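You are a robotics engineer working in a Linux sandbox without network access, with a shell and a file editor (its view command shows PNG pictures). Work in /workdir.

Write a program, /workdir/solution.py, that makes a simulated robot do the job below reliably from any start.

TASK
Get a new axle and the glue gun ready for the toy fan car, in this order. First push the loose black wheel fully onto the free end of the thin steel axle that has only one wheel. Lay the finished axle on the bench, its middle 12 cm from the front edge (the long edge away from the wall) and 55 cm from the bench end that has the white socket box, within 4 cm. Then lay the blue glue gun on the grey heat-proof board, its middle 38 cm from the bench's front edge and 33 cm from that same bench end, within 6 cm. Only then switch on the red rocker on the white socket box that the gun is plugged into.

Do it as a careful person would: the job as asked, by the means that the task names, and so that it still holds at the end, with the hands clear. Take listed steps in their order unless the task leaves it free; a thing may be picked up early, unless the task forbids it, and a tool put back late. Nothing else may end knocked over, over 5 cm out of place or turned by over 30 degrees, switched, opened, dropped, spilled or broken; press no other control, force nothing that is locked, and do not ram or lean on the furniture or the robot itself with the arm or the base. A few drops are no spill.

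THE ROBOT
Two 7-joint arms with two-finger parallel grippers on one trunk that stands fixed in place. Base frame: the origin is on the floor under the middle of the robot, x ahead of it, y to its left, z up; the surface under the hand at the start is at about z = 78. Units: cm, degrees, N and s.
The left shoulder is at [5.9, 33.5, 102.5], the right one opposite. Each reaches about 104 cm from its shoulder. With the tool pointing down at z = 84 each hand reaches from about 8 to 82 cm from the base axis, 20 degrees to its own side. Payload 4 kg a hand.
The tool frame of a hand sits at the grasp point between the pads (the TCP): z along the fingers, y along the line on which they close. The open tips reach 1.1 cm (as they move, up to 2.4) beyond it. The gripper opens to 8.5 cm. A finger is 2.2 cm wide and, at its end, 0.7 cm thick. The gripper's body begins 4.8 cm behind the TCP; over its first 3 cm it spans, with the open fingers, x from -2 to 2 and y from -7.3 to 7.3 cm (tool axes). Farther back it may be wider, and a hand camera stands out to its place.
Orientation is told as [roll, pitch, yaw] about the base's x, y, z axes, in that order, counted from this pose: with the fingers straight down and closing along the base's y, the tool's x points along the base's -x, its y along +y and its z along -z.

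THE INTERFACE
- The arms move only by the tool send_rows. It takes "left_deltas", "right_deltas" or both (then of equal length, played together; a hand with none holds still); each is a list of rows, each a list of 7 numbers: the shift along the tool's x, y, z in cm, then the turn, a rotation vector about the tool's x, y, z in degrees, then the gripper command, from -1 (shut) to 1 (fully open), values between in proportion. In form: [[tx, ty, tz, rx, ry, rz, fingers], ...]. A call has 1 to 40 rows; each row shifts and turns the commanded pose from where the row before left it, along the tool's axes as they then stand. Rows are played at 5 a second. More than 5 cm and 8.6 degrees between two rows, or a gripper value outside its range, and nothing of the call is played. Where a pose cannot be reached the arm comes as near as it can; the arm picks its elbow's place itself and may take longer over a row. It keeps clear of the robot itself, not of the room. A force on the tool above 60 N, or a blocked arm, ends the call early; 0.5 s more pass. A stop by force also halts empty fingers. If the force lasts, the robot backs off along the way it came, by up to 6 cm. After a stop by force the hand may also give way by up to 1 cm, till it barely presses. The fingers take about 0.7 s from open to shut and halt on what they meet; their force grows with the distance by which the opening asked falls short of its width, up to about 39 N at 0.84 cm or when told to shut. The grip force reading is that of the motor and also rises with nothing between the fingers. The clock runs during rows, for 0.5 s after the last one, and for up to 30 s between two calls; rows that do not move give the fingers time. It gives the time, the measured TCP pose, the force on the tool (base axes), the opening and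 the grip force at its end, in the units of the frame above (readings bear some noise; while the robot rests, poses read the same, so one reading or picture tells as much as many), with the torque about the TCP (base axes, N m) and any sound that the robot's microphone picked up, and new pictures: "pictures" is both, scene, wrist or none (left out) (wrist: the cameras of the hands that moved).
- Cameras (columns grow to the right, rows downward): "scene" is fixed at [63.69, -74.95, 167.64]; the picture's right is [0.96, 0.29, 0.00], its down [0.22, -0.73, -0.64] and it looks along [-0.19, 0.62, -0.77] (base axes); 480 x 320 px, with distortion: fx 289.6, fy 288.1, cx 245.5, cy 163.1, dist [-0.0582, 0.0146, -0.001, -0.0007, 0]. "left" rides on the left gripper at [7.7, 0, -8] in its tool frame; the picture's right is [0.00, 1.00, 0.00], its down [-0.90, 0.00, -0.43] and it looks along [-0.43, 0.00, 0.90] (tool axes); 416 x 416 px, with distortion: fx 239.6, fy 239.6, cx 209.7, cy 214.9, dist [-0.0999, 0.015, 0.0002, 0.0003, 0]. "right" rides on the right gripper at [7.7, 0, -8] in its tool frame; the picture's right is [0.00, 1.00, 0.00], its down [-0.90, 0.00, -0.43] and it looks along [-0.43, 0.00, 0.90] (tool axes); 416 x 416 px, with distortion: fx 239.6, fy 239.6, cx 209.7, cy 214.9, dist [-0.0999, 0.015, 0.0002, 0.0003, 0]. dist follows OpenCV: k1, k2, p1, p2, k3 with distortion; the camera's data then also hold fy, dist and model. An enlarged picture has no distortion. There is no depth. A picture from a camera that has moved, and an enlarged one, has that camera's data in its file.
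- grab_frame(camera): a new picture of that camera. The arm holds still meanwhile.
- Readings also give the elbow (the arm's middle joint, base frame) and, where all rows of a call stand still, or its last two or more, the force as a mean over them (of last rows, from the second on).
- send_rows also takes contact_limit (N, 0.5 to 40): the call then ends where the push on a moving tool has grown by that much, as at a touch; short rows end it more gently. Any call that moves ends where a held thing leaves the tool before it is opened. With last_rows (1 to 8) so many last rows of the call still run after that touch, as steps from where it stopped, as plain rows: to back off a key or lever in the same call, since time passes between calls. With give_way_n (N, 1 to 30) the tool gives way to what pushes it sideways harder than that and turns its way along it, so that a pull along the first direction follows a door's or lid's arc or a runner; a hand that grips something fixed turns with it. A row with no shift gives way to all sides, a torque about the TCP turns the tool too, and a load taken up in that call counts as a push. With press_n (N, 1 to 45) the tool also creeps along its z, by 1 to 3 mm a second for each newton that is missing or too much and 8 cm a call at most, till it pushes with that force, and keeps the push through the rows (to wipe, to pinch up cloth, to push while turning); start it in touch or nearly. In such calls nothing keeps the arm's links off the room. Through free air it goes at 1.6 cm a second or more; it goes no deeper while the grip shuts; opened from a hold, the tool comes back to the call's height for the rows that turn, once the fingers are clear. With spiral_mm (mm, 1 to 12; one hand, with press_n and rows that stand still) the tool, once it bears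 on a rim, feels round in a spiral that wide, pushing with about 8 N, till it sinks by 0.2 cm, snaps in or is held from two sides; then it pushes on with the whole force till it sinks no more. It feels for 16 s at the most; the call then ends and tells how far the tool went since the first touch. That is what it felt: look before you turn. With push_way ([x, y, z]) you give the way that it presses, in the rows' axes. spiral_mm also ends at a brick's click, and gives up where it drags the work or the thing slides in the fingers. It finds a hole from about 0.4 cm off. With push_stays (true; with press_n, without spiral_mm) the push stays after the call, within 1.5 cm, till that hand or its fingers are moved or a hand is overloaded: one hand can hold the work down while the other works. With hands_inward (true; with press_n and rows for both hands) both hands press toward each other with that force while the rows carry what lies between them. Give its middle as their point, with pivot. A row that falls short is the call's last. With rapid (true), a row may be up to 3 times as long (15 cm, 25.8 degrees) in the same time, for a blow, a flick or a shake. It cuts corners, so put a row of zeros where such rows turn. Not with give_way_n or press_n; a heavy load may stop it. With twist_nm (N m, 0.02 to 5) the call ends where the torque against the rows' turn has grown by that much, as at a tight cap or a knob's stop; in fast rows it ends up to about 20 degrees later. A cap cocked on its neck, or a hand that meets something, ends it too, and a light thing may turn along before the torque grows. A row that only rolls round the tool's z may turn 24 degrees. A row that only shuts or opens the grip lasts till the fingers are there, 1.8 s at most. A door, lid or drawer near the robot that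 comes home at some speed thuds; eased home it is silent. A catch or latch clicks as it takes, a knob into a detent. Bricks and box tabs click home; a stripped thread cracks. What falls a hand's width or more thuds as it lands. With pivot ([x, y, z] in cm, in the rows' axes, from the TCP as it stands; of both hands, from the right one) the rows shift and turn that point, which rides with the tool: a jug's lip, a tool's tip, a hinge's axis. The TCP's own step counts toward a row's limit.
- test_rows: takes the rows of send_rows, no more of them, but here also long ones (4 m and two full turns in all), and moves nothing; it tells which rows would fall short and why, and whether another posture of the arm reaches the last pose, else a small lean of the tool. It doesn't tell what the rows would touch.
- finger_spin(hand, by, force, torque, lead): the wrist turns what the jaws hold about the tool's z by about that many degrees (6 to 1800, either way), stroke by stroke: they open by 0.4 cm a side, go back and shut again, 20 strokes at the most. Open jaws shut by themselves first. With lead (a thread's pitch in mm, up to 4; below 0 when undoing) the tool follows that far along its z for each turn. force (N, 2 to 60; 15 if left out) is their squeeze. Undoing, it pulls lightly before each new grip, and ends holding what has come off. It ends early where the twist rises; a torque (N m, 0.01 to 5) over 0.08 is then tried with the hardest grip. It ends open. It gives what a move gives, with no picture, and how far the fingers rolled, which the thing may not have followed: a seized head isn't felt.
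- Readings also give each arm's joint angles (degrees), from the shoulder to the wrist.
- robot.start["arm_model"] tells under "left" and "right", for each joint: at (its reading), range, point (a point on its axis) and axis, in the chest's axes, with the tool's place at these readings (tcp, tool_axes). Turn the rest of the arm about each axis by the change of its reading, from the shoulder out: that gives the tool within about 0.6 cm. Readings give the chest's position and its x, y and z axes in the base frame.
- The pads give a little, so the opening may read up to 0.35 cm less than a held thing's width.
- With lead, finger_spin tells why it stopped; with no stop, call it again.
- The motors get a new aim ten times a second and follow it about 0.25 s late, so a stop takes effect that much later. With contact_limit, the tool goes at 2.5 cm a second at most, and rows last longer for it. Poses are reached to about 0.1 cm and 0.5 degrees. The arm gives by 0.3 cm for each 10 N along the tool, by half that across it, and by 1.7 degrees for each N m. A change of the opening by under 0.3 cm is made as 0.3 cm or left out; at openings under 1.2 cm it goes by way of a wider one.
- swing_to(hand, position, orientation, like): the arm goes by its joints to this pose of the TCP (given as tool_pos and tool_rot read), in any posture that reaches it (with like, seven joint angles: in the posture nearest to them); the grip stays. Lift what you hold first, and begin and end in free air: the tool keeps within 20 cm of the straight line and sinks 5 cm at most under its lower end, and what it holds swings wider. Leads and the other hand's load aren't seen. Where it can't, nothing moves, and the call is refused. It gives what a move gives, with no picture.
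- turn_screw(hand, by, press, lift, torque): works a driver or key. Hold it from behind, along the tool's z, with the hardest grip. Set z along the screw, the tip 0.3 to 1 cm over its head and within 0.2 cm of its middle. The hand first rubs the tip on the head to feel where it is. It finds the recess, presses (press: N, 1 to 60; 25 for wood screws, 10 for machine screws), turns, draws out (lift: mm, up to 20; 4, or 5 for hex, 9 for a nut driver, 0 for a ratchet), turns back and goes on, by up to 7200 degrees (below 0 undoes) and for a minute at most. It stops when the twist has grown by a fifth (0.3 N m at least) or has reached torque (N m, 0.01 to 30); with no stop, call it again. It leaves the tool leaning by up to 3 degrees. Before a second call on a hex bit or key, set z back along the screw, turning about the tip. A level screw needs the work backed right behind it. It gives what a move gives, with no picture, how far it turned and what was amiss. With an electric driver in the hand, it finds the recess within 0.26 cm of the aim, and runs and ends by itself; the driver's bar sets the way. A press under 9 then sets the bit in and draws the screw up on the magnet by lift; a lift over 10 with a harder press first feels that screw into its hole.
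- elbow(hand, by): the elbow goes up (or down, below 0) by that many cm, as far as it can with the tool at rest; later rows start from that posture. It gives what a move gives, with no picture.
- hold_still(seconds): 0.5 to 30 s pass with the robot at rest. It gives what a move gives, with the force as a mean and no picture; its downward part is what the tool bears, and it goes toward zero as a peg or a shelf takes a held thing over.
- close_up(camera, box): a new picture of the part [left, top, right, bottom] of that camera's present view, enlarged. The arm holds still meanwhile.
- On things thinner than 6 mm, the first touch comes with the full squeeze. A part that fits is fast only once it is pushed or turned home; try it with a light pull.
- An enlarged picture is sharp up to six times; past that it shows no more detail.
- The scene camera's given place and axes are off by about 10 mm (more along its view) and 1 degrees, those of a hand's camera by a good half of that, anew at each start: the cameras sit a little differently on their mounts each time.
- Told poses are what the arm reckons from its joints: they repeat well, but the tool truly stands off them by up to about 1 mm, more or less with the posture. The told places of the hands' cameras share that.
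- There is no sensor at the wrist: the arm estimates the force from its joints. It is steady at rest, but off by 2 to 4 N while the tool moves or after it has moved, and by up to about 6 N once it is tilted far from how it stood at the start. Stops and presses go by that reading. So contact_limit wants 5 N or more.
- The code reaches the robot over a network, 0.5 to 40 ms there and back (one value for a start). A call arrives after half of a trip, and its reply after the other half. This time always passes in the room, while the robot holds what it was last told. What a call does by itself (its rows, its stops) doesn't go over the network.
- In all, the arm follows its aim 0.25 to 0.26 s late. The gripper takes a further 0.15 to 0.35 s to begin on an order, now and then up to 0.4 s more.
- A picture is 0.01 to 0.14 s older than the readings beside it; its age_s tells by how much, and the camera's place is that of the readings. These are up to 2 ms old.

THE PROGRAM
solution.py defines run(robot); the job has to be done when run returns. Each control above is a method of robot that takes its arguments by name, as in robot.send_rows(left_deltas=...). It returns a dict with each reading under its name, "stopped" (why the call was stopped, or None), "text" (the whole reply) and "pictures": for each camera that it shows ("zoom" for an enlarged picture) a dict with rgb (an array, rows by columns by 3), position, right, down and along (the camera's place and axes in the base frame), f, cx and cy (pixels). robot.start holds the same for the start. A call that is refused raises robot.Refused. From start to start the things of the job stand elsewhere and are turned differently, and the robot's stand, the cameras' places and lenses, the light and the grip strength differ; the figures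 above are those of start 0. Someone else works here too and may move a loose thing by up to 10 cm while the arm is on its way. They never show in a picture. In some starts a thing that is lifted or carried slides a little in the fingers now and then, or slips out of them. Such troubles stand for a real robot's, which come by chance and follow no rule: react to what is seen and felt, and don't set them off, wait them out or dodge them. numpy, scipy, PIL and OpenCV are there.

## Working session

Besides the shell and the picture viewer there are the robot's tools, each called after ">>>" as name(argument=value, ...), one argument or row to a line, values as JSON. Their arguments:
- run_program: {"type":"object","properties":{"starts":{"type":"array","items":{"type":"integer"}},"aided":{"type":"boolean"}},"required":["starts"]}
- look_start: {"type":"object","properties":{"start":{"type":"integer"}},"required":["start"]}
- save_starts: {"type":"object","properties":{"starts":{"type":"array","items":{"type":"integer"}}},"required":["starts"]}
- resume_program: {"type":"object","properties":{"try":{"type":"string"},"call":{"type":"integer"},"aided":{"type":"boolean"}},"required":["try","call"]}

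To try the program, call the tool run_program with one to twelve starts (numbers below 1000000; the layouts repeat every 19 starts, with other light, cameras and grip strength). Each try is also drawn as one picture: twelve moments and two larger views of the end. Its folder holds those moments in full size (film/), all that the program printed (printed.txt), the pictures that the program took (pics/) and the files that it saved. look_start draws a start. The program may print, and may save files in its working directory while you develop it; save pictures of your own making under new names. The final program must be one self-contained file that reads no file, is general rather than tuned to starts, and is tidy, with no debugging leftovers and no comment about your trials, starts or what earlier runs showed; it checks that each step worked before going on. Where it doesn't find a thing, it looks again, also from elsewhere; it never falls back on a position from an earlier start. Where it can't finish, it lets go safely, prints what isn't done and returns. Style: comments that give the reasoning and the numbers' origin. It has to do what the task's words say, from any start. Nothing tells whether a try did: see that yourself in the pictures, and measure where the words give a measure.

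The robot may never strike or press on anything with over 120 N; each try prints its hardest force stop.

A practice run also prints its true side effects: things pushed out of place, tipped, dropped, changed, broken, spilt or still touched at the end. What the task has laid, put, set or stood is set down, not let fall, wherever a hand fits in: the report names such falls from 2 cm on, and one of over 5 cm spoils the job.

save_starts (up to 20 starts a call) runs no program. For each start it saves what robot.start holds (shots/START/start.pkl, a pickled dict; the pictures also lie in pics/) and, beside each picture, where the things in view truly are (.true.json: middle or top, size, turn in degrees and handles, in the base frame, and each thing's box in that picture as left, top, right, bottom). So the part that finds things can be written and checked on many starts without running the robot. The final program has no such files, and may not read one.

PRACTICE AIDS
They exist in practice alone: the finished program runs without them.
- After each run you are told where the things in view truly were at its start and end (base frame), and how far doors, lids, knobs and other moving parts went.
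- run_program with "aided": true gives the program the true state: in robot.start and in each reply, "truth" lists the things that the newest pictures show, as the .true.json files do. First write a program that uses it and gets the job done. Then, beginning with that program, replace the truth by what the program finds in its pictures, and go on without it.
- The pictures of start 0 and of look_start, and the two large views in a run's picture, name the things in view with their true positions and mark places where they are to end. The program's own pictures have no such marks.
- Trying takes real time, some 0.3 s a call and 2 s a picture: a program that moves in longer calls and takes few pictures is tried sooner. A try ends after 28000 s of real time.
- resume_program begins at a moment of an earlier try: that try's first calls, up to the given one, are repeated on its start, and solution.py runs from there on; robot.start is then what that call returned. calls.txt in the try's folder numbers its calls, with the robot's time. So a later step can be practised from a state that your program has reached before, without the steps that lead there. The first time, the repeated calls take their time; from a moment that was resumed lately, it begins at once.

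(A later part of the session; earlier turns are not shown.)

>>> run_program(
  starts=[159,160,161,162,163,164,165,166,167,168,169,170],
)

```text
start 159: the program ran to its end; ended at 334 s after 160 calls; force stops 0; side effects: none; picture: runs/026_start159/film.png
truly, at the start (base frame, cm): big wheel set middle [34.8, 5.0, 79.8], turned -90.0 degrees; bench front strip top [34.0, -35.0, 78.0], turned -90.0 degrees; hot glue gun middle [75.8, -22.8, 79.3], turned 45.0 degrees; grey heat-proof board top [59.0, 7.0, 78.0], turned -90.0 degrees; red socket switch middle [64.4, 25.0, 81.3], turned to -11.0 degrees (shut -11.0, open 11.0); big pull-off wheel middle [29.0, -7.0, 78.5], turned -90.0 degrees; wired switch rocker middle [57.6, -28.0, 79.3], turned to -12.0 degrees (shut -12.0, open 12.0); wired rocker switch middle [57.7, -28.2, 78.7], turned -151.0 degrees; black and grey motor wire middle [57.8, -34.9, 82.8]; red motor wire middle [58.7, -33.4, 81.0]; battery clip middle [55.2, -35.1, 80.6], turned -139.0 degrees; fan car middle [57.4, -38.3, 82.0], turned -139.0 degrees; front car wheels middle [55.4, -36.3, 79.4], turned to -0.1 degrees (shut 0.0, open 360.0); lolly stick offcut middle [52.5, 18.0, 78.1], turned -40.0 degrees; offcut tin middle [53.5, 31.0, 79.4], turned -84.0 degrees; lolly stick offcut middle [52.2, 32.9, 78.2], turned -70.0 degrees
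truly, at the end (base frame, cm): big wheel set middle [33.0, -14.5, 79.8], turned -180.0 degrees; bench front strip top [34.0, -35.0, 78.0], turned -90.0 degrees; hot glue gun middle [58.9, 6.8, 79.6], turned 43.0 degrees; grey heat-proof board top [59.0, 7.0, 78.0], turned -90.0 degrees; red socket switch middle [64.4, 25.0, 81.3], turned to 10.9 degrees (shut -11.0, open 11.0); lolly stick offcut middle [52.2, 32.9, 78.2], turned -70.0 degrees; offcut tin middle [53.5, 31.0, 79.4], turned -84.0 degrees; lolly stick middle [35.0, -55.0, 78.1], turned -90.0 degrees; lolly stick offcut middle [54.5, 29.4, 78.2], turned -120.0 degrees; lolly stick offcut middle [55.0, 32.4, 78.2], turned -85.0 degrees; lolly stick middle [40.0, -55.0, 78.1], turned -90.0 degrees; black and grey motor wire middle [57.8, -34.9, 82.8]; battery clip middle [55.2, -35.1, 80.6], turned -139.0 degrees; fan car middle [57.4, -38.3, 82.0], turned -139.0 degrees; lolly stick offcut middle [52.5, 18.0, 78.1], turned -40.0 degrees; big pull-off wheel middle [33.0, -18.0, 79.8], turned -180.0 degrees
truly, parts that move: red socket switch turns from -11 (shut) to 11 (open) degrees: -11 at the start, -11 to 10.9 on the way, 10.9 at the end; wired switch rocker turns from -12 (shut) to 12 (open) degrees: -12 at the start, -12 to -12 on the way, -12 at the end; front car wheels turns from 0 (shut) to 360 (open) degrees: -0.1 at the start, -0.1 to -0.1 on the way, -0.1 at the end; pink car propeller turns from 0 (shut) to 360 (open) degrees: -0 at the start, -0 to -0 on the way, -0 at the end; rear car wheels turns from 0 (shut) to 360 (open) degrees: -0.1 at the start, -0.1 to -0.1 on the way, -0.1 at the end; glue gun trigger turns from 0 (shut) to 26 (open) degrees: -0 at the start, -0 to -0 on the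 way, -0 at the end; loaded glue stick slides from 0 (shut) to 74 (open) mm: 0 at the start, 0 to 0 on the way, -0 at the end; glue gun wire stand turns from -18 (shut) to 50 (open) degrees: 0 at the start, -0.1 to 0 on the way, -0.1 at the end

start 160: the program ran to its end; ended at 334 s after 155 calls; force stops 0; side effects: none; picture: runs/026_start160/film.png
truly, at the start (base frame, cm): big wheel set middle [34.8, 5.0, 79.8], turned -90.0 degrees; bench front strip top [34.0, -35.0, 78.0], turned -90.0 degrees; hot glue gun middle [81.2, -27.2, 79.3], turned -84.0 degrees; grey heat-proof board top [59.0, 7.0, 78.0], turned -90.0 degrees; red socket switch middle [64.4, 25.0, 81.3], turned to -11.0 degrees (shut -11.0, open 11.0); lolly stick offcut middle [52.5, 18.0, 78.1], turned -40.0 degrees; offcut tin middle [53.5, 31.0, 79.4], turned -84.0 degrees; lolly stick offcut middle [54.5, 29.4, 78.2], turned -120.0 degrees; lolly stick offcut middle [52.2, 32.9, 78.2], turned -70.0 degrees; lolly stick offcut middle [55.0, 32.4, 78.2], turned -85.0 degrees; big pull-off wheel middle [29.0, -7.0, 78.5], turned -90.0 degrees; wired switch rocker middle [57.6, -28.0, 79.3], turned to -12.0 degrees (shut -12.0, open 12.0); wired rocker switch middle [57.7, -28.2, 78.7], turned -151.0 degrees; battery clip middle [55.2, -35.1, 80.6], turned -139.0 degrees; red motor wire middle [58.7, -33.4, 81.0]; fan car middle [57.4, -38.3, 82.0], turned -139.0 degrees
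truly, at the end (base frame, cm): big wheel set middle [32.6, -14.4, 79.8], turned -179.0 degrees; bench front strip top [34.0, -35.0, 78.0], turned -90.0 degrees; hot glue gun middle [58.9, 7.0, 79.3], turned -74.0 degrees; grey heat-proof board top [59.0, 7.0, 78.0], turned -90.0 degrees; red socket switch middle [64.4, 25.0, 81.3], turned to 10.8 degrees (shut -11.0, open 11.0); lolly stick offcut middle [52.2, 32.9, 78.2], turned -70.0 degrees; offcut tin middle [53.5, 31.0, 79.4], turned -84.0 degrees; lolly stick offcut middle [54.5, 29.4, 78.2], turned -120.0 degrees; lolly stick middle [35.0, -55.0, 78.1], turned -90.0 degrees; lolly stick offcut middle [55.0, 32.4, 78.2], turned -85.0 degrees; lolly stick middle [40.0, -55.0, 78.1], turned -90.0 degrees; black and grey motor wire middle [57.8, -34.9, 82.8]; battery clip middle [55.2, -35.1, 80.6], turned -139.0 degrees; fan car middle [57.4, -38.3, 82.0], turned -139.0 degrees; lolly stick offcut middle [52.5, 18.0, 78.1], turned -40.0 degrees; big pull-off wheel middle [32.7, -17.8, 79.8], turned -2.0 degrees
truly, parts that move: red socket switch turns from -11 (shut) to 11 (open) degrees: -11 at the start, -11 to 10.8 on the way, 10.8 at the end; wired switch rocker turns from -12 (shut) to 12 (open) degrees: -12 at the start, -12 to -12 on the way, -12 at the end; front car wheels turns from 0 (shut) to 360 (open) degrees: -0.1 at the start, -0.1 to -0.1 on the way, -0.1 at the end; pink car propeller turns from 0 (shut) to 360 (open) degrees: -0 at the start, -0 to -0 on the way, -0 at the end; rear car wheels turns from 0 (shut) to 360 (open) degrees: -0.1 at the start, -0.1 to -0.1 on the way, -0.1 at the end; loaded glue stick slides from 0 (shut) to 74 (open) mm: 0 at the start, 0 to 0 on the way,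 -0 at the end; glue gun trigger turns from 0 (shut) to 26 (open) degrees: -0 at the start, -0 to -0 on the way, -0 at the end; glue gun wire stand turns from -18 (shut) to 50 (open) degrees: 0 at the start, 0 to 0 on the way, 0 at the end

start 161: the program ran to its end; ended at 298 s after 135 calls; force stops 0; side effects: none; picture: runs/026_start161/film.png
truly, at the start (base frame, cm): big wheel set middle [34.8, 0.0, 79.8], turned -90.0 degrees; bench front strip top [34.0, -40.0, 78.0], turned -90.0 degrees; hot glue gun middle [73.5, -31.9, 79.3], turned 118.0 degrees; grey heat-proof board top [59.0, 2.0, 78.0], turned -90.0 degrees; red socket switch middle [64.4, 20.0, 81.3], turned to -11.0 degrees (shut -11.0, open 11.0); big pull-off wheel middle [29.0, -12.0, 78.5], turned -90.0 degrees; lolly stick offcut middle [52.5, 13.0, 78.1], turned -40.0 degrees; offcut tin middle [53.5, 26.0, 79.4], turned -84.0 degrees; wired switch rocker middle [57.6, -33.0, 79.3], turned to -12.0 degrees (shut -12.0, open 12.0); lolly stick offcut middle [54.5, 24.4, 78.2], turned -120.0 degrees; lolly stick offcut middle [52.2, 27.9, 78.2], turned -70.0 degrees; wired rocker switch middle [57.7, -33.2, 78.7], turned -151.0 degrees; black and grey motor wire middle [57.8, -39.9, 82.8]; lolly stick offcut middle [55.0, 27.4, 78.2], turned -85.0 degrees; battery clip middle [55.2, -40.1, 80.6], turned -139.0 degrees; red motor wire middle [58.7, -38.4, 81.0]
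truly, at the end (base frame, cm): big wheel set middle [32.9, -19.5, 79.8], turned 180.0 degrees; bench front strip top [34.0, -40.0, 78.0], turned -90.0 degrees; hot glue gun middle [59.0, 2.3, 79.3], turned 118.0 degrees; grey heat-proof board top [59.0, 2.0, 78.0], turned -90.0 degrees; red socket switch middle [64.4, 20.0, 81.3], turned to 10.8 degrees (shut -11.0, open 11.0); lolly stick offcut middle [52.2, 27.9, 78.2], turned -70.0 degrees; offcut tin middle [53.5, 26.0, 79.4], turned -84.0 degrees; lolly stick middle [35.0, -60.0, 78.1], turned -90.0 degrees; lolly stick offcut middle [55.0, 27.4, 78.2], turned -85.0 degrees; lolly stick middle [40.0, -60.0, 78.1], turned -90.0 degrees; lolly stick offcut middle [54.5, 24.4, 78.2], turned -120.0 degrees; black and grey motor wire middle [57.8, -39.9, 82.8]; battery clip middle [55.2, -40.1, 80.6], turned -139.0 degrees; fan car middle [57.4, -43.3, 82.0], turned -139.0 degrees; big pull-off wheel middle [32.9, -23.0, 79.8], turned 180.0 degrees; front car wheels middle [55.4, -41.3, 79.4], turned to -0.1 degrees (shut 0.0, open 360.0)
truly, parts that move: red socket switch turns from -11 (shut) to 11 (open) degrees: -11 at the start, -11 to 10.8 on the way, 10.8 at the end; wired switch rocker turns from -12 (shut) to 12 (open) degrees: -12 at the start, -12 to -12 on the way, -12 at the end; front car wheels turns from 0 (shut) to 360 (open) degrees: -0.1 at the start, -0.1 to -0.1 on the way, -0.1 at the end; rear car wheels turns from 0 (shut) to 360 (open) degrees: -0.1 at the start, -0.1 to -0.1 on the way, -0.1 at the end; pink car propeller turns from 0 (shut) to 360 (open) degrees: -0 at the start, -0 to -0 on the way, -0 at the end; glue gun wire stand turns from -18 (shut) to 50 (open) degrees: 0 at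 the start, 0 to 0 on the way, 0 at the end; glue gun trigger turns from 0 (shut) to 26 (open) degrees: -0 at the start, -0 to -0 on the way, -0 at the end; loaded glue stick slides from 0 (shut) to 74 (open) mm: 0 at the start, 0 to 0 on the way, -0 at the end

start 162: the program ran to its end; ended at 299 s after 135 calls; force stops 0; side effects: none; picture: runs/026_start162/film.png
truly, at the start (base frame, cm): big wheel set middle [34.8, 0.0, 79.8], turned -90.0 degrees; bench front strip top [34.0, -40.0, 78.0], turned -90.0 degrees; hot glue gun middle [74.7, -35.0, 79.3], turned 162.0 degrees; grey heat-proof board top [59.0, 2.0, 78.0], turned -90.0 degrees; red socket switch middle [64.4, 20.0, 81.3], turned to -11.0 degrees (shut -11.0, open 11.0); lolly stick offcut middle [52.5, 13.0, 78.1], turned -40.0 degrees; offcut tin middle [53.5, 26.0, 79.4], turned -84.0 degrees; lolly stick offcut middle [54.5, 24.4, 78.2], turned -120.0 degrees; lolly stick offcut middle [52.2, 27.9, 78.2], turned -70.0 degrees; lolly stick offcut middle [55.0, 27.4, 78.2], turned -85.0 degrees; big pull-off wheel middle [29.0, -12.0, 78.5], turned -90.0 degrees; wired switch rocker middle [57.6, -33.0, 79.3], turned to -12.0 degrees (shut -12.0, open 12.0); battery clip middle [55.2, -40.1, 80.6], turned -139.0 degrees; glue gun plug middle [72.0, 19.3, 82.4], turned 0.0 degrees; wired rocker switch middle [57.7, -33.2, 78.7], turned -151.0 degrees; red motor wire middle [58.7, -38.4, 81.0]
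truly, at the end (base frame, cm): big wheel set middle [33.3, -19.5, 79.8], turned 180.0 degrees; bench front strip top [34.0, -40.0, 78.0], turned -90.0 degrees; hot glue gun middle [59.2, 2.3, 79.3], turned 161.0 degrees; grey heat-proof board top [59.0, 2.0, 78.0], turned -90.0 degrees; red socket switch middle [64.4, 20.0, 81.3], turned to 10.9 degrees (shut -11.0, open 11.0); lolly stick offcut middle [52.2, 27.9, 78.2], turned -70.0 degrees; offcut tin middle [53.5, 26.0, 79.4], turned -84.0 degrees; lolly stick middle [35.0, -60.0, 78.1], turned -90.0 degrees; lolly stick middle [40.0, -60.0, 78.1], turned -90.0 degrees; lolly stick offcut middle [55.0, 27.4, 78.2], turned -85.0 degrees; lolly stick offcut middle [54.5, 24.4, 78.2], turned -120.0 degrees; black and grey motor wire middle [57.8, -39.9, 82.8]; battery clip middle [55.2, -40.1, 80.6], turned -139.0 degrees; fan car middle [57.4, -43.3, 82.0], turned -139.0 degrees; big pull-off wheel middle [33.3, -23.0, 79.8], turned -179.0 degrees; front car wheels middle [55.4, -41.3, 79.4], turned to -0.1 degrees (shut 0.0, open 360.0)
truly, parts that move: red socket switch turns from -11 (shut) to 11 (open) degrees: -11 at the start, -11 to 10.9 on the way, 10.9 at the end; wired switch rocker turns from -12 (shut) to 12 (open) degrees: -12 at the start, -12 to -12 on the way, -12 at the end; front car wheels turns from 0 (shut) to 360 (open) degrees: -0.1 at the start, -0.1 to -0.1 on the way, -0.1 at the end; rear car wheels turns from 0 (shut) to 360 (open) degrees: -0.1 at the start, -0.1 to -0.1 on the way, -0.1 at the end; pink car propeller turns from 0 (shut) to 360 (open) degrees: -0 at the start, -0 to -0 on the way, -0 at the end; glue gun wire stand turns from -18 (shut) to 50 (open) degrees: 0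 at the start, 0 to 0.2 on the way, 0.2 at the end; glue gun trigger turns from 0 (shut) to 26 (open) degrees: -0 at the start, -0 to -0 on the way, -0 at the end; loaded glue stick slides from 0 (shut) to 74 (open) mm: 0 at the start, 0 to 0 on the way, -0 at the end

start 163: the program ran to its end; ended at 299 s after 135 calls; force stops 0; side effects: none; picture: runs/026_start163/film.png
truly, at the start (base frame, cm): big wheel set middle [34.8, 0.0, 79.8], turned -90.0 degrees; bench front strip top [34.0, -40.0, 78.0], turned -90.0 degrees; hot glue gun middle [60.2, -16.2, 79.3], turned 89.0 degrees; grey heat-proof board top [59.0, 2.0, 78.0], turned -90.0 degrees; red socket switch middle [64.4, 20.0, 81.3], turned to -11.0 degrees (shut -11.0, open 11.0); offcut tin middle [53.5, 26.0, 79.4], turned -84.0 degrees; lolly stick offcut middle [52.2, 27.9, 78.2], turned -70.0 degrees; big pull-off wheel middle [29.0, -12.0, 78.5], turned -90.0 degrees; lolly stick offcut middle [54.5, 24.4, 78.2], turned -120.0 degrees; lolly stick offcut middle [52.5, 13.0, 78.1], turned -40.0 degrees; lolly stick offcut middle [55.0, 27.4, 78.2], turned -85.0 degrees; wired switch rocker middle [57.6, -33.0, 79.3], turned to -12.0 degrees (shut -12.0, open 12.0); glue gun trigger middle [62.2, -17.4, 79.3], turned to -0.0 degrees (shut 0.0, open 26.0); wired rocker switch middle [57.7, -33.2, 78.7], turned -151.0 degrees; battery clip middle [55.2, -40.1, 80.6], turned -139.0 degrees; red motor wire middle [58.7, -38.4, 81.0]
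truly, at the end (base frame, cm): big wheel set middle [33.0, -19.7, 79.8], turned 180.0 degrees; bench front strip top [34.0, -40.0, 78.0], turned -90.0 degrees; hot glue gun middle [59.0, 2.0, 79.3], turned 88.0 degrees; grey heat-proof board top [59.0, 2.0, 78.0], turned -90.0 degrees; red socket switch middle [64.4, 20.0, 81.3], turned to 11.0 degrees (shut -11.0, open 11.0); lolly stick offcut middle [52.2, 27.9, 78.2], turned -70.0 degrees; offcut tin middle [53.5, 26.0, 79.4], turned -84.0 degrees; lolly stick middle [35.0, -60.0, 78.1], turned -90.0 degrees; lolly stick middle [40.0, -60.0, 78.1], turned -90.0 degrees; lolly stick offcut middle [55.0, 27.4, 78.2], turned -85.0 degrees; lolly stick offcut middle [54.5, 24.4, 78.2], turned -120.0 degrees; black and grey motor wire middle [57.8, -39.9, 82.8]; battery clip middle [55.2, -40.1, 80.6], turned -139.0 degrees; fan car middle [57.4, -43.3, 82.0], turned -139.0 degrees; big pull-off wheel middle [33.0, -23.1, 79.8], turned -179.0 degrees; front car wheels middle [55.4, -41.3, 79.4], turned to -0.1 degrees (shut 0.0, open 360.0)
truly, parts that move: red socket switch turns from -11 (shut) to 11 (open) degrees: -11 at the start, -11 to 11 on the way, 11 at the end; wired switch rocker turns from -12 (shut) to 12 (open) degrees: -12 at the start, -12 to -12 on the way, -12 at the end; glue gun trigger turns from 0 (shut) to 26 (open) degrees: -0 at the start, -0 to -0 on the way, -0 at the end; front car wheels turns from 0 (shut) to 360 (open) degrees: -0.1 at the start, -0.1 to -0.1 on the way, -0.1 at the end; rear car wheels turns from 0 (shut) to 360 (open) degrees: -0.1 at the start, -0.1 to -0.1 on the way, -0.1 at the end; pink car propeller turns from 0 (shut) to 360 (open) degrees: -0 at the start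, -0 to -0 on the way, -0 at the end; glue gun wire stand turns from -18 (shut) to 50 (open) degrees: 0 at the start, 0 to 0 on the way, 0 at the end; loaded glue stick slides from 0 (shut) to 74 (open) mm: 0 at the start, 0 to 0 on the way, 0 at the end

start 164: the program ran to its end; ended at 308 s after 139 calls; force stops 0; side effects: none; picture: runs/026_start164/film.png
truly, at the start (base frame, cm): big wheel set middle [34.8, 0.0, 79.8], turned -90.0 degrees; bench front strip top [34.0, -40.0, 78.0], turned -90.0 degrees; hot glue gun middle [58.4, -17.7, 79.3], turned -60.0 degrees; grey heat-proof board top [59.0, 2.0, 78.0], turned -90.0 degrees; red socket switch middle [64.4, 20.0, 81.3], turned to -11.0 degrees (shut -11.0, open 11.0); lolly stick offcut middle [52.5, 13.0, 78.1], turned -40.0 degrees; offcut tin middle [53.5, 26.0, 79.4], turned -84.0 degrees; lolly stick offcut middle [54.5, 24.4, 78.2], turned -120.0 degrees; lolly stick offcut middle [52.2, 27.9, 78.2], turned -70.0 degrees; lolly stick offcut middle [55.0, 27.4, 78.2], turned -85.0 degrees; loaded glue stick middle [49.5, -14.2, 79.4], slid to 0.0 (shut 0.0, open 7.4); glue gun trigger middle [56.1, -17.6, 79.4], turned to -0.0 degrees (shut 0.0, open 26.0); big pull-off wheel middle [29.0, -12.0, 78.5], turned -90.0 degrees; glue gun wire stand middle [57.9, -22.8, 79.4], turned to 0.0 degrees (shut -18.0, open 50.0); glue gun plug middle [72.0, 19.3, 82.4], turned 0.0 degrees; wired switch rocker middle [57.6, -33.0, 79.3], turned to -12.0 degrees (shut -12.0, open 12.0)
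truly, at the end (base frame, cm): big wheel set middle [32.7, -19.5, 79.8], turned -180.0 degrees; bench front strip top [34.0, -40.0, 78.0], turned -90.0 degrees; hot glue gun middle [58.8, 2.1, 79.3], turned -62.0 degrees; grey heat-proof board top [59.0, 2.0, 78.0], turned -90.0 degrees; red socket switch middle [64.4, 20.0, 81.3], turned to 10.9 degrees (shut -11.0, open 11.0); lolly stick offcut middle [52.2, 27.9, 78.2], turned -70.0 degrees; offcut tin middle [53.5, 26.0, 79.4], turned -84.0 degrees; lolly stick middle [35.0, -60.0, 78.1], turned -90.0 degrees; lolly stick offcut middle [55.0, 27.4, 78.2], turned -85.0 degrees; lolly stick middle [40.0, -60.0, 78.1], turned -90.0 degrees; lolly stick offcut middle [54.5, 24.4, 78.2], turned -120.0 degrees; black and grey motor wire middle [57.8, -39.9, 82.8]; battery clip middle [55.2, -40.1, 80.6], turned -139.0 degrees; fan car middle [57.4, -43.3, 82.0], turned -139.0 degrees; big pull-off wheel middle [32.7, -22.9, 79.8], turned 0.0 degrees; front car wheels middle [55.4, -41.3, 79.4], turned to -0.1 degrees (shut 0.0, open 360.0)
truly, parts that move: red socket switch turns from -11 (shut) to 11 (open) degrees: -11 at the start, -11 to 10.9 on the way, 10.9 at the end; loaded glue stick slides from 0 (shut) to 74 (open) mm: 0 at the start, 0 to 0 on the way, 0 at the end; glue gun trigger turns from 0 (shut) to 26 (open) degrees: -0 at the start, -0 to -0 on the way, -0 at the end; glue gun wire stand turns from -18 (shut) to 50 (open) degrees: 0 at the start, 0 to 0.1 on the way, 0.1 at the end; wired switch rocker turns from -12 (shut) to 12 (open) degrees: -12 at the start, -12 to -12 on the way, -12 at the end; front car wheels turns from 0 (shut) to 360 (open) degrees: -0.1 at the start, -0.1 to -0.1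 on the way, -0.1 at the end; rear car wheels turns from 0 (shut) to 360 (open) degrees: -0.1 at the start, -0.1 to -0.1 on the way, -0.1 at the end; pink car propeller turns from 0 (shut) to 360 (open) degrees: -0 at the start, -0 to -0 on the way, -0 at the end

start 165: the program ran to its end; ended at 299 s after 137 calls; force stops 0; side effects: none; picture: runs/026_start165/film.png
truly, at the start (base frame, cm): big wheel set middle [39.8, 5.0, 79.8], turned -90.0 degrees; bench front strip top [39.0, -35.0, 78.0], turned -90.0 degrees; hot glue gun middle [83.1, -21.3, 79.3], turned 114.0 degrees; grey heat-proof board top [64.0, 7.0, 78.0], turned -90.0 degrees; red socket switch middle [69.4, 25.0, 81.3], turned to -11.0 degrees (shut -11.0, open 11.0); big pull-off wheel middle [34.0, -7.0, 78.5], turned -90.0 degrees; lolly stick offcut middle [57.5, 18.0, 78.1], turned -40.0 degrees; offcut tin middle [58.5, 31.0, 79.4], turned -84.0 degrees; lolly stick offcut middle [57.2, 32.9, 78.2], turned -70.0 degrees; lolly stick offcut middle [59.5, 29.4, 78.2], turned -120.0 degrees; lolly stick offcut middle [60.0, 32.4, 78.2], turned -85.0 degrees
truly, at the end (base frame, cm): big wheel set middle [38.0, -14.5, 79.8], turned 180.0 degrees; bench front strip top [39.0, -35.0, 78.0], turned -90.0 degrees; hot glue gun middle [64.1, 7.2, 79.3], turned 112.0 degrees; grey heat-proof board top [64.0, 7.0, 78.0], turned -90.0 degrees; red socket switch middle [69.4, 25.0, 81.3], turned to 10.8 degrees (shut -11.0, open 11.0); lolly stick middle [40.0, -55.0, 78.1], turned -90.0 degrees; lolly stick offcut middle [57.2, 32.9, 78.2], turned -70.0 degrees; lolly stick middle [45.0, -55.0, 78.1], turned -90.0 degrees; offcut tin middle [58.5, 31.0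, 79.4], turned -84.0 degrees; big pull-off wheel middle [38.0, -17.9, 79.8], turned 180.0 degrees; lolly stick offcut middle [59.5, 29.4, 78.2], turned -120.0 degrees; lolly stick offcut middle [60.0, 32.4, 78.2], turned -85.0 degrees; battery clip middle [60.2, -35.1, 80.6], turned -139.0 degrees; lolly stick offcut middle [57.5, 18.0, 78.1], turned -40.0 degrees; black and grey motor wire middle [62.8, -34.9, 82.8]; can motor middle [37.7, -65.0, 79.4], turned -90.0 degrees
truly, parts that move: red socket switch turns from -11 (shut) to 11 (open) degrees: -11 at the start, -11 to 10.8 on the way, 10.8 at the end; front car wheels turns from 0 (shut) to 360 (open) degrees: -0.1 at the start, -0.1 to -0.1 on the way, -0.1 at the end; wired switch rocker turns from -12 (shut) to 12 (open) degrees: -12 at the start, -12 to -12 on the way, -12 at the end; rear car wheels turns from 0 (shut) to 360 (open) degrees: -0.1 at the start, -0.1 to -0.1 on the way, -0.1 at the end; pink car propeller turns from 0 (shut) to 360 (open) degrees: -0 at the start, -0 to -0 on the way, -0 at the end; glue gun wire stand turns from -18 (shut) to 50 (open) degrees: 0 at the start, -0.3 to 0.4 on the way, -0.3 at the end; glue gun trigger turns from 0 (shut) to 26 (open) degrees: -0 at the start, -0 to -0 on the way, -0 at the end; loaded glue stick slides from 0 (shut) to 74 (open) mm: 0 at the start, 0 to 0 on the way, 0 at the end

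start 166: the program ran to its end; ended at 310 s after 141 calls; force stops 0; side effects: none; picture: runs/026_start166/film.png
truly, at the start (base frame, cm): big wheel set middle [34.8, 5.0, 79.8], turned -90.0 degrees; bench front strip top [34.0, -35.0, 78.0], turned -90.0 degrees; hot glue gun middle [72.2, -18.6, 79.3], turned 82.0 degrees; grey heat-proof board top [59.0, 7.0, 78.0], turned -90.0 degrees; red socket switch middle [64.4, 25.0, 81.3], turned to -11.0 degrees (shut -11.0, open 11.0); big pull-off wheel middle [29.0, -7.0, 78.5], turned -90.0 degrees; wired switch rocker middle [57.6, -28.0, 79.3], turned to -12.0 degrees (shut -12.0, open 12.0); black and grey motor wire middle [57.8, -34.9, 82.8]; wired rocker switch middle [57.7, -28.2, 78.7], turned -151.0 degrees; battery clip middle [55.3, -35.1, 80.6], turned -139.0 degrees; red motor wire middle [58.7, -33.3, 81.0]; lolly stick offcut middle [52.5, 18.0, 78.1], turned -40.0 degrees; front car wheels middle [55.4, -36.3, 79.4], turned to -0.1 degrees (shut 0.0, open 360.0); fan car middle [57.4, -38.3, 82.0], turned -139.0 degrees; offcut tin middle [53.5, 31.0, 79.4], turned -84.0 degrees; lolly stick offcut middle [54.5, 29.5, 78.2], turned -120.0 degrees
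truly, at the end (base frame, cm): big wheel set middle [32.7, -14.4, 79.8], turned -180.0 degrees; bench front strip top [34.0, -35.0, 78.0], turned -90.0 degrees; hot glue gun middle [58.8, 7.1, 79.3], turned 81.0 degrees; grey heat-proof board top [59.0, 7.0, 78.0], turned -90.0 degrees; red socket switch middle [64.4, 25.0, 81.3], turned to 10.8 degrees (shut -11.0, open 11.0); lolly stick offcut middle [52.2, 33.0, 78.2], turned -70.0 degrees; offcut tin middle [53.5, 31.0, 79.4], turned -84.0 degrees; lolly stick middle [35.0, -55.0, 78.1], turned -90.0 degrees; lolly stick offcut middle [54.5, 29.5, 78.2], turned -120.0 degrees; lolly stick offcut middle [55.0, 32.5, 78.2], turned -85.0 degrees; lolly stick middle [40.0, -55.0, 78.1], turned -90.0 degrees; black and grey motor wire middle [57.8, -34.9, 82.8]; battery clip middle [55.3, -35.1, 80.6], turned -139.0 degrees; fan car middle [57.4, -38.3, 82.0], turned -139.0 degrees; lolly stick offcut middle [52.5, 18.0, 78.1], turned -40.0 degrees; big pull-off wheel middle [32.8, -17.9, 79.8], turned -180.0 degrees
truly, parts that move: red socket switch turns from -11 (shut) to 11 (open) degrees: -11 at the start, -11 to 10.8 on the way, 10.8 at the end; wired switch rocker turns from -12 (shut) to 12 (open) degrees: -12 at the start, -12 to -12 on the way, -12 at the end; front car wheels turns from 0 (shut) to 360 (open) degrees: -0.1 at the start, -0.1 to -0.1 on the way, -0.1 at the end; pink car propeller turns from 0 (shut) to 360 (open) degrees: -0 at the start, -0 to -0 on the way, -0 at the end; rear car wheels turns from 0 (shut) to 360 (open) degrees: -0.1 at the start, -0.1 to -0.1 on the way, -0.1 at the end; glue gun trigger turns from 0 (shut) to 26 (open) degrees: -0 at the start, -0 to -0 on the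 way, -0 at the end; glue gun wire stand turns from -18 (shut) to 50 (open) degrees: 0 at the start, -0.2 to 0 on the way, -0.2 at the end; loaded glue stick slides from 0 (shut) to 74 (open) mm: 0 at the start, 0 to 0 on the way, 0 at the end

start 167: the program ran to its end; ended at 303 s after 144 calls; force stops 0; side effects: none; picture: runs/026_start167/film.png
truly, at the start (base frame, cm): big wheel set middle [34.8, 5.0, 79.8], turned -90.0 degrees; bench front strip top [34.0, -35.0, 78.0], turned -90.0 degrees; hot glue gun middle [78.8, -19.7, 79.3], turned -154.0 degrees; grey heat-proof board top [59.0, 7.0, 78.0], turned -90.0 degrees; red socket switch middle [64.4, 25.0, 81.3], turned to -11.0 degrees (shut -11.0, open 11.0); lolly stick offcut middle [52.5, 18.0, 78.1], turned -40.0 degrees; offcut tin middle [53.5, 31.0, 79.4], turned -84.0 degrees; lolly stick offcut middle [54.5, 29.4, 78.2], turned -120.0 degrees; lolly stick offcut middle [52.2, 32.9, 78.2], turned -70.0 degrees; lolly stick offcut middle [55.0, 32.4, 78.2], turned -85.0 degrees; big pull-off wheel middle [29.0, -7.0, 78.5], turned -90.0 degrees; glue gun plug middle [72.0, 24.3, 82.4], turned 0.0 degrees
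truly, at the end (base frame, cm): big wheel set middle [33.0, -14.7, 79.8], turned -180.0 degrees; bench front strip top [34.0, -35.0, 78.0], turned -90.0 degrees; hot glue gun middle [59.1, 7.0, 79.3], turned -154.0 degrees; grey heat-proof board top [59.0, 7.0, 78.0], turned -90.0 degrees; red socket switch middle [64.4, 25.0, 81.3], turned to 10.9 degrees (shut -11.0, open 11.0); lolly stick offcut middle [52.2, 32.9, 78.2], turned -70.0 degrees; offcut tin middle [53.5, 31.0, 79.4], turned -84.0 degrees; lolly stick middle [35.0, -55.0, 78.1], turned -90.0 degrees; lolly stick offcut middle [54.5, 29.4, 78.2], turned -120.0 degrees; lolly stick offcut middle [55.0, 32.4, 78.2], turned -85.0 degrees; lolly stick middle [40.0, -55.0, 78.1], turned -90.0 degrees; black and grey motor wire middle [57.8, -34.9, 82.8]; battery clip middle [55.2, -35.1, 80.6], turned -139.0 degrees; fan car middle [57.4, -38.3, 82.0], turned -139.0 degrees; lolly stick offcut middle [52.5, 18.0, 78.1], turned -40.0 degrees; big pull-off wheel middle [33.1, -18.1, 79.8], turned -179.0 degrees
truly, parts that move: red socket switch turns from -11 (shut) to 11 (open) degrees: -11 at the start, -11 to 10.9 on the way, 10.9 at the end; front car wheels turns from 0 (shut) to 360 (open) degrees: -0.1 at the start, -0.1 to -0.1 on the way, -0.1 at the end; wired switch rocker turns from -12 (shut) to 12 (open) degrees: -12 at the start, -12 to -12 on the way, -12 at the end; pink car propeller turns from 0 (shut) to 360 (open) degrees: -0 at the start, -0 to -0 on the way, -0 at the end; rear car wheels turns from 0 (shut) to 360 (open) degrees: -0.1 at the start, -0.1 to -0.1 on the way, -0.1 at the end; glue gun wire stand turns from -18 (shut) to 50 (open) degrees: 0 at the start, 0 to 2.1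 on the way, 2.1 at the end; glue gun trigger turns from 0 (shut) to 26 (open) degrees: -0 at the start, -0 to -0 on the way, -0 at the end; loaded glue stick slides from 0 (shut) to 74 (open) mm: 0 at the start, 0 to 0 on the way, 0 at the end

start 168: the program ran to its end; ended at 299 s after 142 calls; force stops 0; side effects: none; picture: runs/026_start168/film.png
truly, at the start (base frame, cm): big wheel set middle [34.8, 5.0, 79.8], turned -90.0 degrees; bench front strip top [34.0, -35.0, 78.0], turned -90.0 degrees; hot glue gun middle [73.5, -18.5, 79.3], turned -165.0 degrees; grey heat-proof board top [59.0, 7.0, 78.0], turned -90.0 degrees; red socket switch middle [64.4, 25.0, 81.3], turned to -11.0 degrees (shut -11.0, open 11.0); offcut tin middle [53.5, 31.0, 79.4], turned -84.0 degrees; lolly stick offcut middle [52.2, 32.9, 78.2], turned -70.0 degrees; lolly stick offcut middle [54.5, 29.4, 78.2], turned -120.0 degrees; lolly stick offcut middle [55.0, 32.4, 78.2], turned -85.0 degrees; lolly stick offcut middle [52.5, 18.0, 78.1], turned -40.0 degrees; glue gun plug middle [72.0, 24.3, 82.4], turned 0.0 degrees; big pull-off wheel middle [29.0, -7.0, 78.5], turned -90.0 degrees; wired switch rocker middle [57.6, -28.0, 79.3], turned to -12.0 degrees (shut -12.0, open 12.0); wired rocker switch middle [57.7, -28.2, 78.7], turned -151.0 degrees; glue gun wire stand middle [68.7, -16.7, 79.4], turned to 0.0 degrees (shut -18.0, open 50.0); red motor wire middle [58.7, -33.4, 81.0]
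truly, at the end (base frame, cm): big wheel set middle [33.0, -14.5, 79.8], turned -180.0 degrees; bench front strip top [34.0, -35.0, 78.0], turned -90.0 degrees; hot glue gun middle [58.9, 7.1, 79.3], turned -166.0 degrees; grey heat-proof board top [59.0, 7.0, 78.0], turned -90.0 degrees; red socket switch middle [64.4, 25.0, 81.3], turned to 10.9 degrees (shut -11.0, open 11.0); lolly stick offcut middle [52.2, 32.9, 78.2], turned -70.0 degrees; offcut tin middle [53.5, 31.0, 79.4], turned -84.0 degrees; lolly stick middle [35.0, -55.0, 78.1], turned -90.0 degrees; lolly stick offcut middle [54.5, 29.4, 78.2], turned -120.0 degrees; lolly stick offcut middle [55.0, 32.4, 78.2], turned -85.0 degrees; lolly stick middle [40.0, -55.0, 78.1], turned -90.0 degrees; black and grey motor wire middle [57.8, -34.9, 82.8]; battery clip middle [55.2, -35.1, 80.6], turned -139.0 degrees; fan car middle [57.4, -38.3, 82.0], turned -139.0 degrees; lolly stick offcut middle [52.5, 18.0, 78.1], turned -40.0 degrees; big pull-off wheel middle [33.0, -18.0, 79.8], turned -123.0 degrees
truly, parts that move: red socket switch turns from -11 (shut) to 11 (open) degrees: -11 at the start, -11 to 10.9 on the way, 10.9 at the end; wired switch rocker turns from -12 (shut) to 12 (open) degrees: -12 at the start, -12 to -12 on the way, -12 at the end; glue gun wire stand turns from -18 (shut) to 50 (open) degrees: 0 at the start, 0 to 1.2 on the way, 1.2 at the end; front car wheels turns from 0 (shut) to 360 (open) degrees: -0.1 at the start, -0.1 to -0.1 on the way, -0.1 at the end; pink car propeller turns from 0 (shut) to 360 (open) degrees: -0 at the start, -0 to -0 on the way, -0 at the end; rear car wheels turns from 0 (shut) to 360 (open) degrees: -0.1 at the start, -0.1 to -0.1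 on the way, -0.1 at the end; glue gun trigger turns from 0 (shut) to 26 (open) degrees: -0 at the start, -0 to -0 on the way, -0 at the end; loaded glue stick slides from 0 (shut) to 74 (open) mm: 0 at the start, 0 to 0 on the way, 0 at the end

start 169: the program ran to its end; ended at 315 s after 142 calls; force stops 0; side effects: none; picture: runs/026_start169/film.png
truly, at the start (base frame, cm): big wheel set middle [39.8, 10.0, 79.8], turned -90.0 degrees; bench front strip top [39.0, -30.0, 78.0], turned -90.0 degrees; hot glue gun middle [79.1, -14.2, 79.3], turned -133.0 degrees; grey heat-proof board top [64.0, 12.0, 78.0], turned -90.0 degrees; red socket switch middle [69.4, 30.0, 81.3], turned to -11.0 degrees (shut -11.0, open 11.0); big pull-off wheel middle [34.0, -2.0, 78.5], turned -90.0 degrees; lolly stick offcut middle [57.5, 23.0, 78.1], turned -40.0 degrees; wired switch rocker middle [62.6, -23.0, 79.3], turned to -12.0 degrees (shut -12.0, open 12.0); offcut tin middle [58.5, 36.0, 79.4], turned -84.0 degrees; wired rocker switch middle [62.7, -23.2, 78.7], turned -151.0 degrees; lolly stick offcut middle [57.2, 37.9, 78.2], turned -70.0 degrees; lolly stick offcut middle [59.5, 34.4, 78.2], turned -120.0 degrees; battery clip middle [60.2, -30.1, 80.6], turned -139.0 degrees; red motor wire middle [63.7, -28.4, 81.0]; lolly stick offcut middle [60.0, 37.4, 78.2], turned -85.0 degrees; front car wheels middle [60.4, -31.3, 79.4], turned to -0.1 degrees (shut 0.0, open 360.0)
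truly, at the end (base frame, cm): big wheel set middle [37.9, -9.6, 79.8], turned 180.0 degrees; bench front strip top [39.0, -30.0, 78.0], turned -90.0 degrees; hot glue gun middle [64.0, 11.7, 79.4], turned 56.0 degrees; grey heat-proof board top [64.0, 12.0, 78.0], turned -90.0 degrees; red socket switch middle [69.4, 30.0, 81.3], turned to 11.0 degrees (shut -11.0, open 11.0); lolly stick middle [40.0, -50.0, 78.1], turned -90.0 degrees; lolly stick middle [45.0, -50.0, 78.1], turned -90.0 degrees; lolly stick offcut middle [57.2, 37.9, 78.2], turned -70.0 degrees; offcut tin middle [58.5, 36.0, 79.4], turned -84.0 degrees; big pull-off wheel middle [37.9, -13.1, 79.8], turned -178.0 degrees; lolly stick offcut middle [57.5, 23.0, 78.1], turned -40.0 degrees; lolly stick offcut middle [59.5, 34.4, 78.2], turned -120.0 degrees; lolly stick offcut middle [60.0, 37.4, 78.2], turned -85.0 degrees; battery clip middle [60.2, -30.1, 80.6], turned -139.0 degrees; can motor middle [37.7, -60.0, 79.4], turned -90.0 degrees; black and grey motor wire middle [62.8, -29.9, 82.8]
truly, parts that move: red socket switch turns from -11 (shut) to 11 (open) degrees: -11 at the start, -11 to 11 on the way, 11 at the end; wired switch rocker turns from -12 (shut) to 12 (open) degrees: -12 at the start, -12 to -12 on the way, -12 at the end; front car wheels turns from 0 (shut) to 360 (open) degrees: -0.1 at the start, -0.1 to -0.1 on the way, -0.1 at the end; rear car wheels turns from 0 (shut) to 360 (open) degrees: -0.1 at the start, -0.1 to -0.1 on the way, -0.1 at the end; pink car propeller turns from 0 (shut) to 360 (open) degrees: -0 at the start, -0 to -0 on the way, -0 at the end; glue gun wire stand turns from -18 (shut) to 50 (open) degrees: 0 at the start, -0.2 to 0 on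 the way, -0.1 at the end; glue gun trigger turns from 0 (shut) to 26 (open) degrees: -0 at the start, -0 to -0 on the way, -0 at the end; loaded glue stick slides from 0 (shut) to 74 (open) mm: 0 at the start, 0 to 0 on the way, -0 at the end

start 170: the program ran to its end; ended at 293 s after 132 calls; force stops 0; side effects: none; picture: runs/026_start170/film.png
truly, at the start (base frame, cm): big wheel set middle [34.8, 10.0, 79.8], turned -90.0 degrees; bench front strip top [34.0, -30.0, 78.0], turned -90.0 degrees; hot glue gun middle [81.9, -16.8, 79.3], turned -67.0 degrees; grey heat-proof board top [59.0, 12.0, 78.0], turned -90.0 degrees; red socket switch middle [64.4, 30.0, 81.3], turned to -11.0 degrees (shut -11.0, open 11.0); big pull-off wheel middle [29.0, -2.0, 78.5], turned -90.0 degrees; lolly stick offcut middle [52.5, 23.0, 78.1], turned -40.0 degrees; offcut tin middle [53.5, 36.0, 79.4], turned -84.0 degrees; lolly stick offcut middle [54.5, 34.4, 78.2], turned -120.0 degrees; lolly stick offcut middle [52.2, 37.9, 78.2], turned -70.0 degrees; lolly stick offcut middle [55.0, 37.4, 78.2], turned -85.0 degrees
truly, at the end (base frame, cm): big wheel set middle [33.0, -9.5, 79.8], turned 180.0 degrees; bench front strip top [34.0, -30.0, 78.0], turned -90.0 degrees; hot glue gun middle [59.0, 12.0, 79.3], turned -68.0 degrees; grey heat-proof board top [59.0, 12.0, 78.0], turned -90.0 degrees; red socket switch middle [64.4, 30.0, 81.3], turned to 10.8 degrees (shut -11.0, open 11.0); offcut tin middle [53.5, 36.0, 79.4], turned -84.0 degrees; lolly stick offcut middle [52.2, 37.9, 78.2], turned -70.0 degrees; lolly stick middle [35.0, -50.0, 78.1], turned -90.0 degrees; lolly stick offcut middle [54.5, 34.4, 78.2],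 turned -120.0 degrees; lolly stick offcut middle [52.5, 23.0, 78.1], turned -40.0 degrees; loaded glue stick middle [50.8, 16.7, 79.4], slid to 0.0 (shut 0.0, open 7.4); lolly stick middle [40.0, -50.0, 78.1], turned -90.0 degrees; lolly stick offcut middle [55.0, 37.4, 78.2], turned -85.0 degrees; black and grey motor wire middle [57.8, -29.9, 82.8]; battery clip middle [55.2, -30.1, 80.6], turned -139.0 degrees; fan car middle [57.4, -33.3, 82.0], turned -139.0 degrees
truly, parts that move: red socket switch turns from -11 (shut) to 11 (open) degrees: -11 at the start, -11 to 10.8 on the way, 10.8 at the end; front car wheels turns from 0 (shut) to 360 (open) degrees: -0.1 at the start, -0.1 to -0.1 on the way, -0.1 at the end; pink car propeller turns from 0 (shut) to 360 (open) degrees: -0 at the start, -0 to -0 on the way, -0 at the end; rear car wheels turns from 0 (shut) to 360 (open) degrees: -0.1 at the start, -0.1 to -0.1 on the way, -0.1 at the end; wired switch rocker turns from -12 (shut) to 12 (open) degrees: -12 at the start, -12 to -12 on the way, -12 at the end; loaded glue stick slides from 0 (shut) to 74 (open) mm: 0 at the start, 0 to 0 on the way, 0 at the end; glue gun trigger turns from 0 (shut) to 26 (open) degrees: -0 at the start, -0 to -0 on the way, -0 at the end; glue gun wire stand turns from -18 (shut) to 50 (open) degrees: 0 at the start, 0 to 0.1 on the way, 0.1 at the end
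```

```bash
cd /workdir && for d in runs/026_*; do echo "$d printed=$(wc -c < $d/printed.txt) left=$(grep -c 'left the tool' $d/calls.txt) thud=$(grep -c thud $d/calls.txt) snap=$(grep -c snap $d/calls.txt)"; done; ls runs/026_start168 runs/026_start168/film; sed -n 1,5p runs/026_start168/calls.txt | cut -c1-200
```

```text
runs/026_start159 printed=0 left=0 thud=0 snap=0
runs/026_start160 printed=0 left=0 thud=0 snap=0
runs/026_start161 printed=0 left=0 thud=0 snap=0
runs/026_start162 printed=0 left=0 thud=0 snap=0
runs/026_start163 printed=0 left=0 thud=0 snap=0
runs/026_start164 printed=0 left=0 thud=0 snap=0
runs/026_start165 printed=0 left=0 thud=0 snap=0
runs/026_start166 printed=0 left=0 thud=0 snap=0
runs/026_start167 printed=0 left=0 thud=0 snap=0
runs/026_start168 printed=0 left=0 thud=0 snap=0
runs/026_start169 printed=0 left=0 thud=0 snap=0
runs/026_start170 printed=0 left=0 thud=0 snap=0
runs/026_start168:
calls.txt
film
film.png
pics
printed.txt
solution.py

runs/026_start168/film:
00_0s.png
01_24s.png
02_50s.png
03_67s.png
04_93s.png
05_111s.png
06_125s.png
07_149s.png
08_177s.png
09_212s.png
10_254s.png
11_299s.png
1 2.3 s swing_to
2 3.9 s swing_to
3 6.2 s send_rows
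4 6.2 s grab_frame
5 8.3 s send_rows
```

View /workdir/runs/026_start168/film.png

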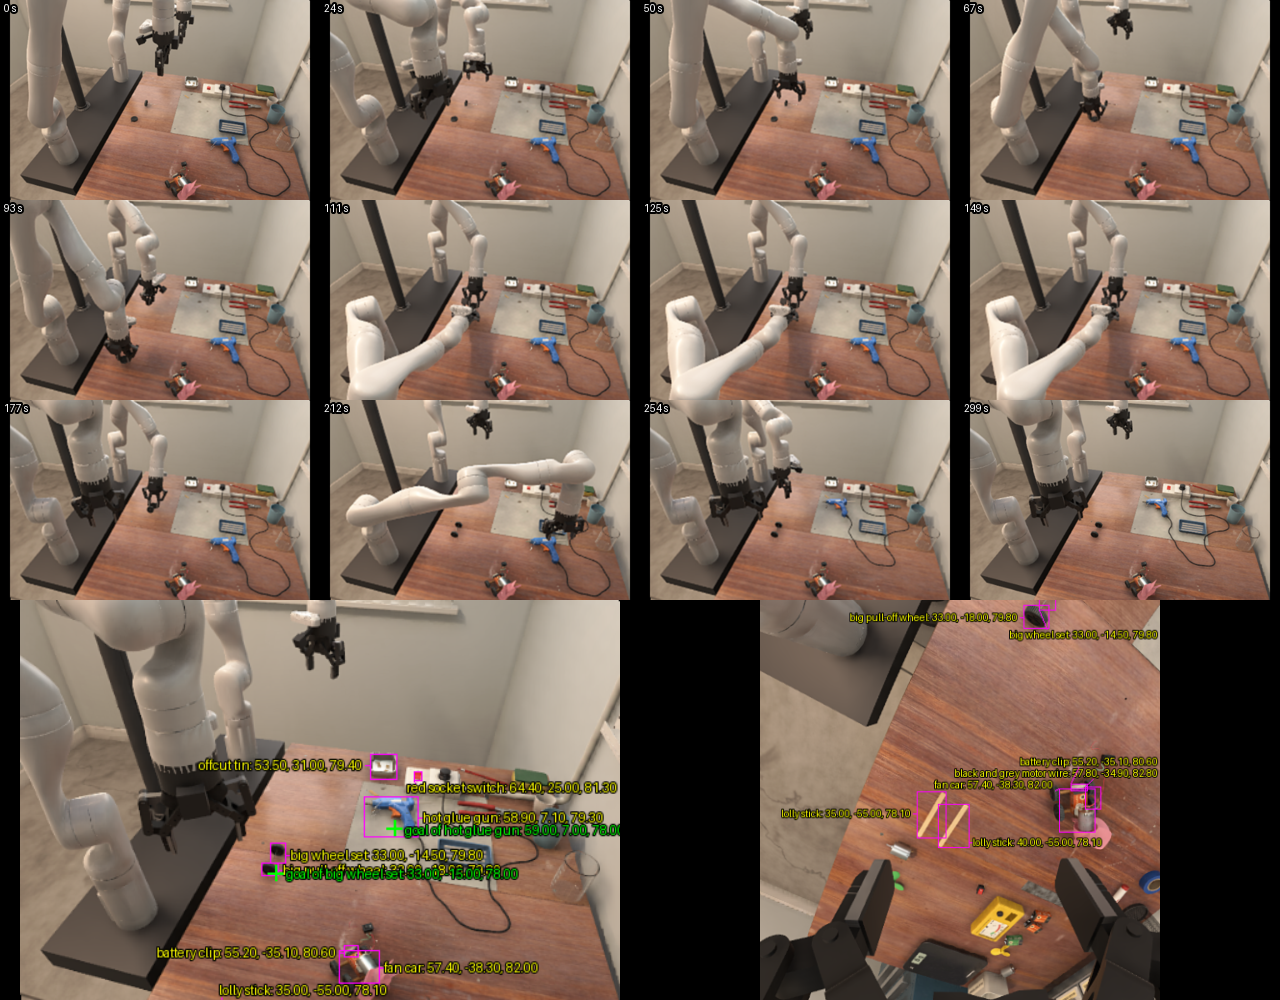

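```bash
cd /workdir && ls runs/026_start168/pics | grep png | tail -8 && python3 - <<'E'
import glob,os
from PIL import Image, ImageDraw
ds=sorted(glob.glob('runs/026_*'))
W=Image.new('RGB',(6*240,4*240))
for i,d in enumerate(ds):
    z=sorted(p for p in glob.glob(d+'/pics/*.png') if 'zoom' in p)
    # last two zooms are the rocker before/after; third last is the axle
    for k,p in ((0,z[-3]),(2,z[-1])):
        im=Image.open(p).convert('RGB').resize((240,240))
        ImageDraw.Draw(im).text((3,3),d[-3:],fill=(255,255,0))
        W.paste(im,((i%6)*240,(k+i//6)*240))
W.save('/tmp/end026.png')
E
```

```text
133_right.png
135_right.png
149_right.png
156_zoom.png
162_left.png
163_zoom.png
171_left.png
172_zoom.png
```

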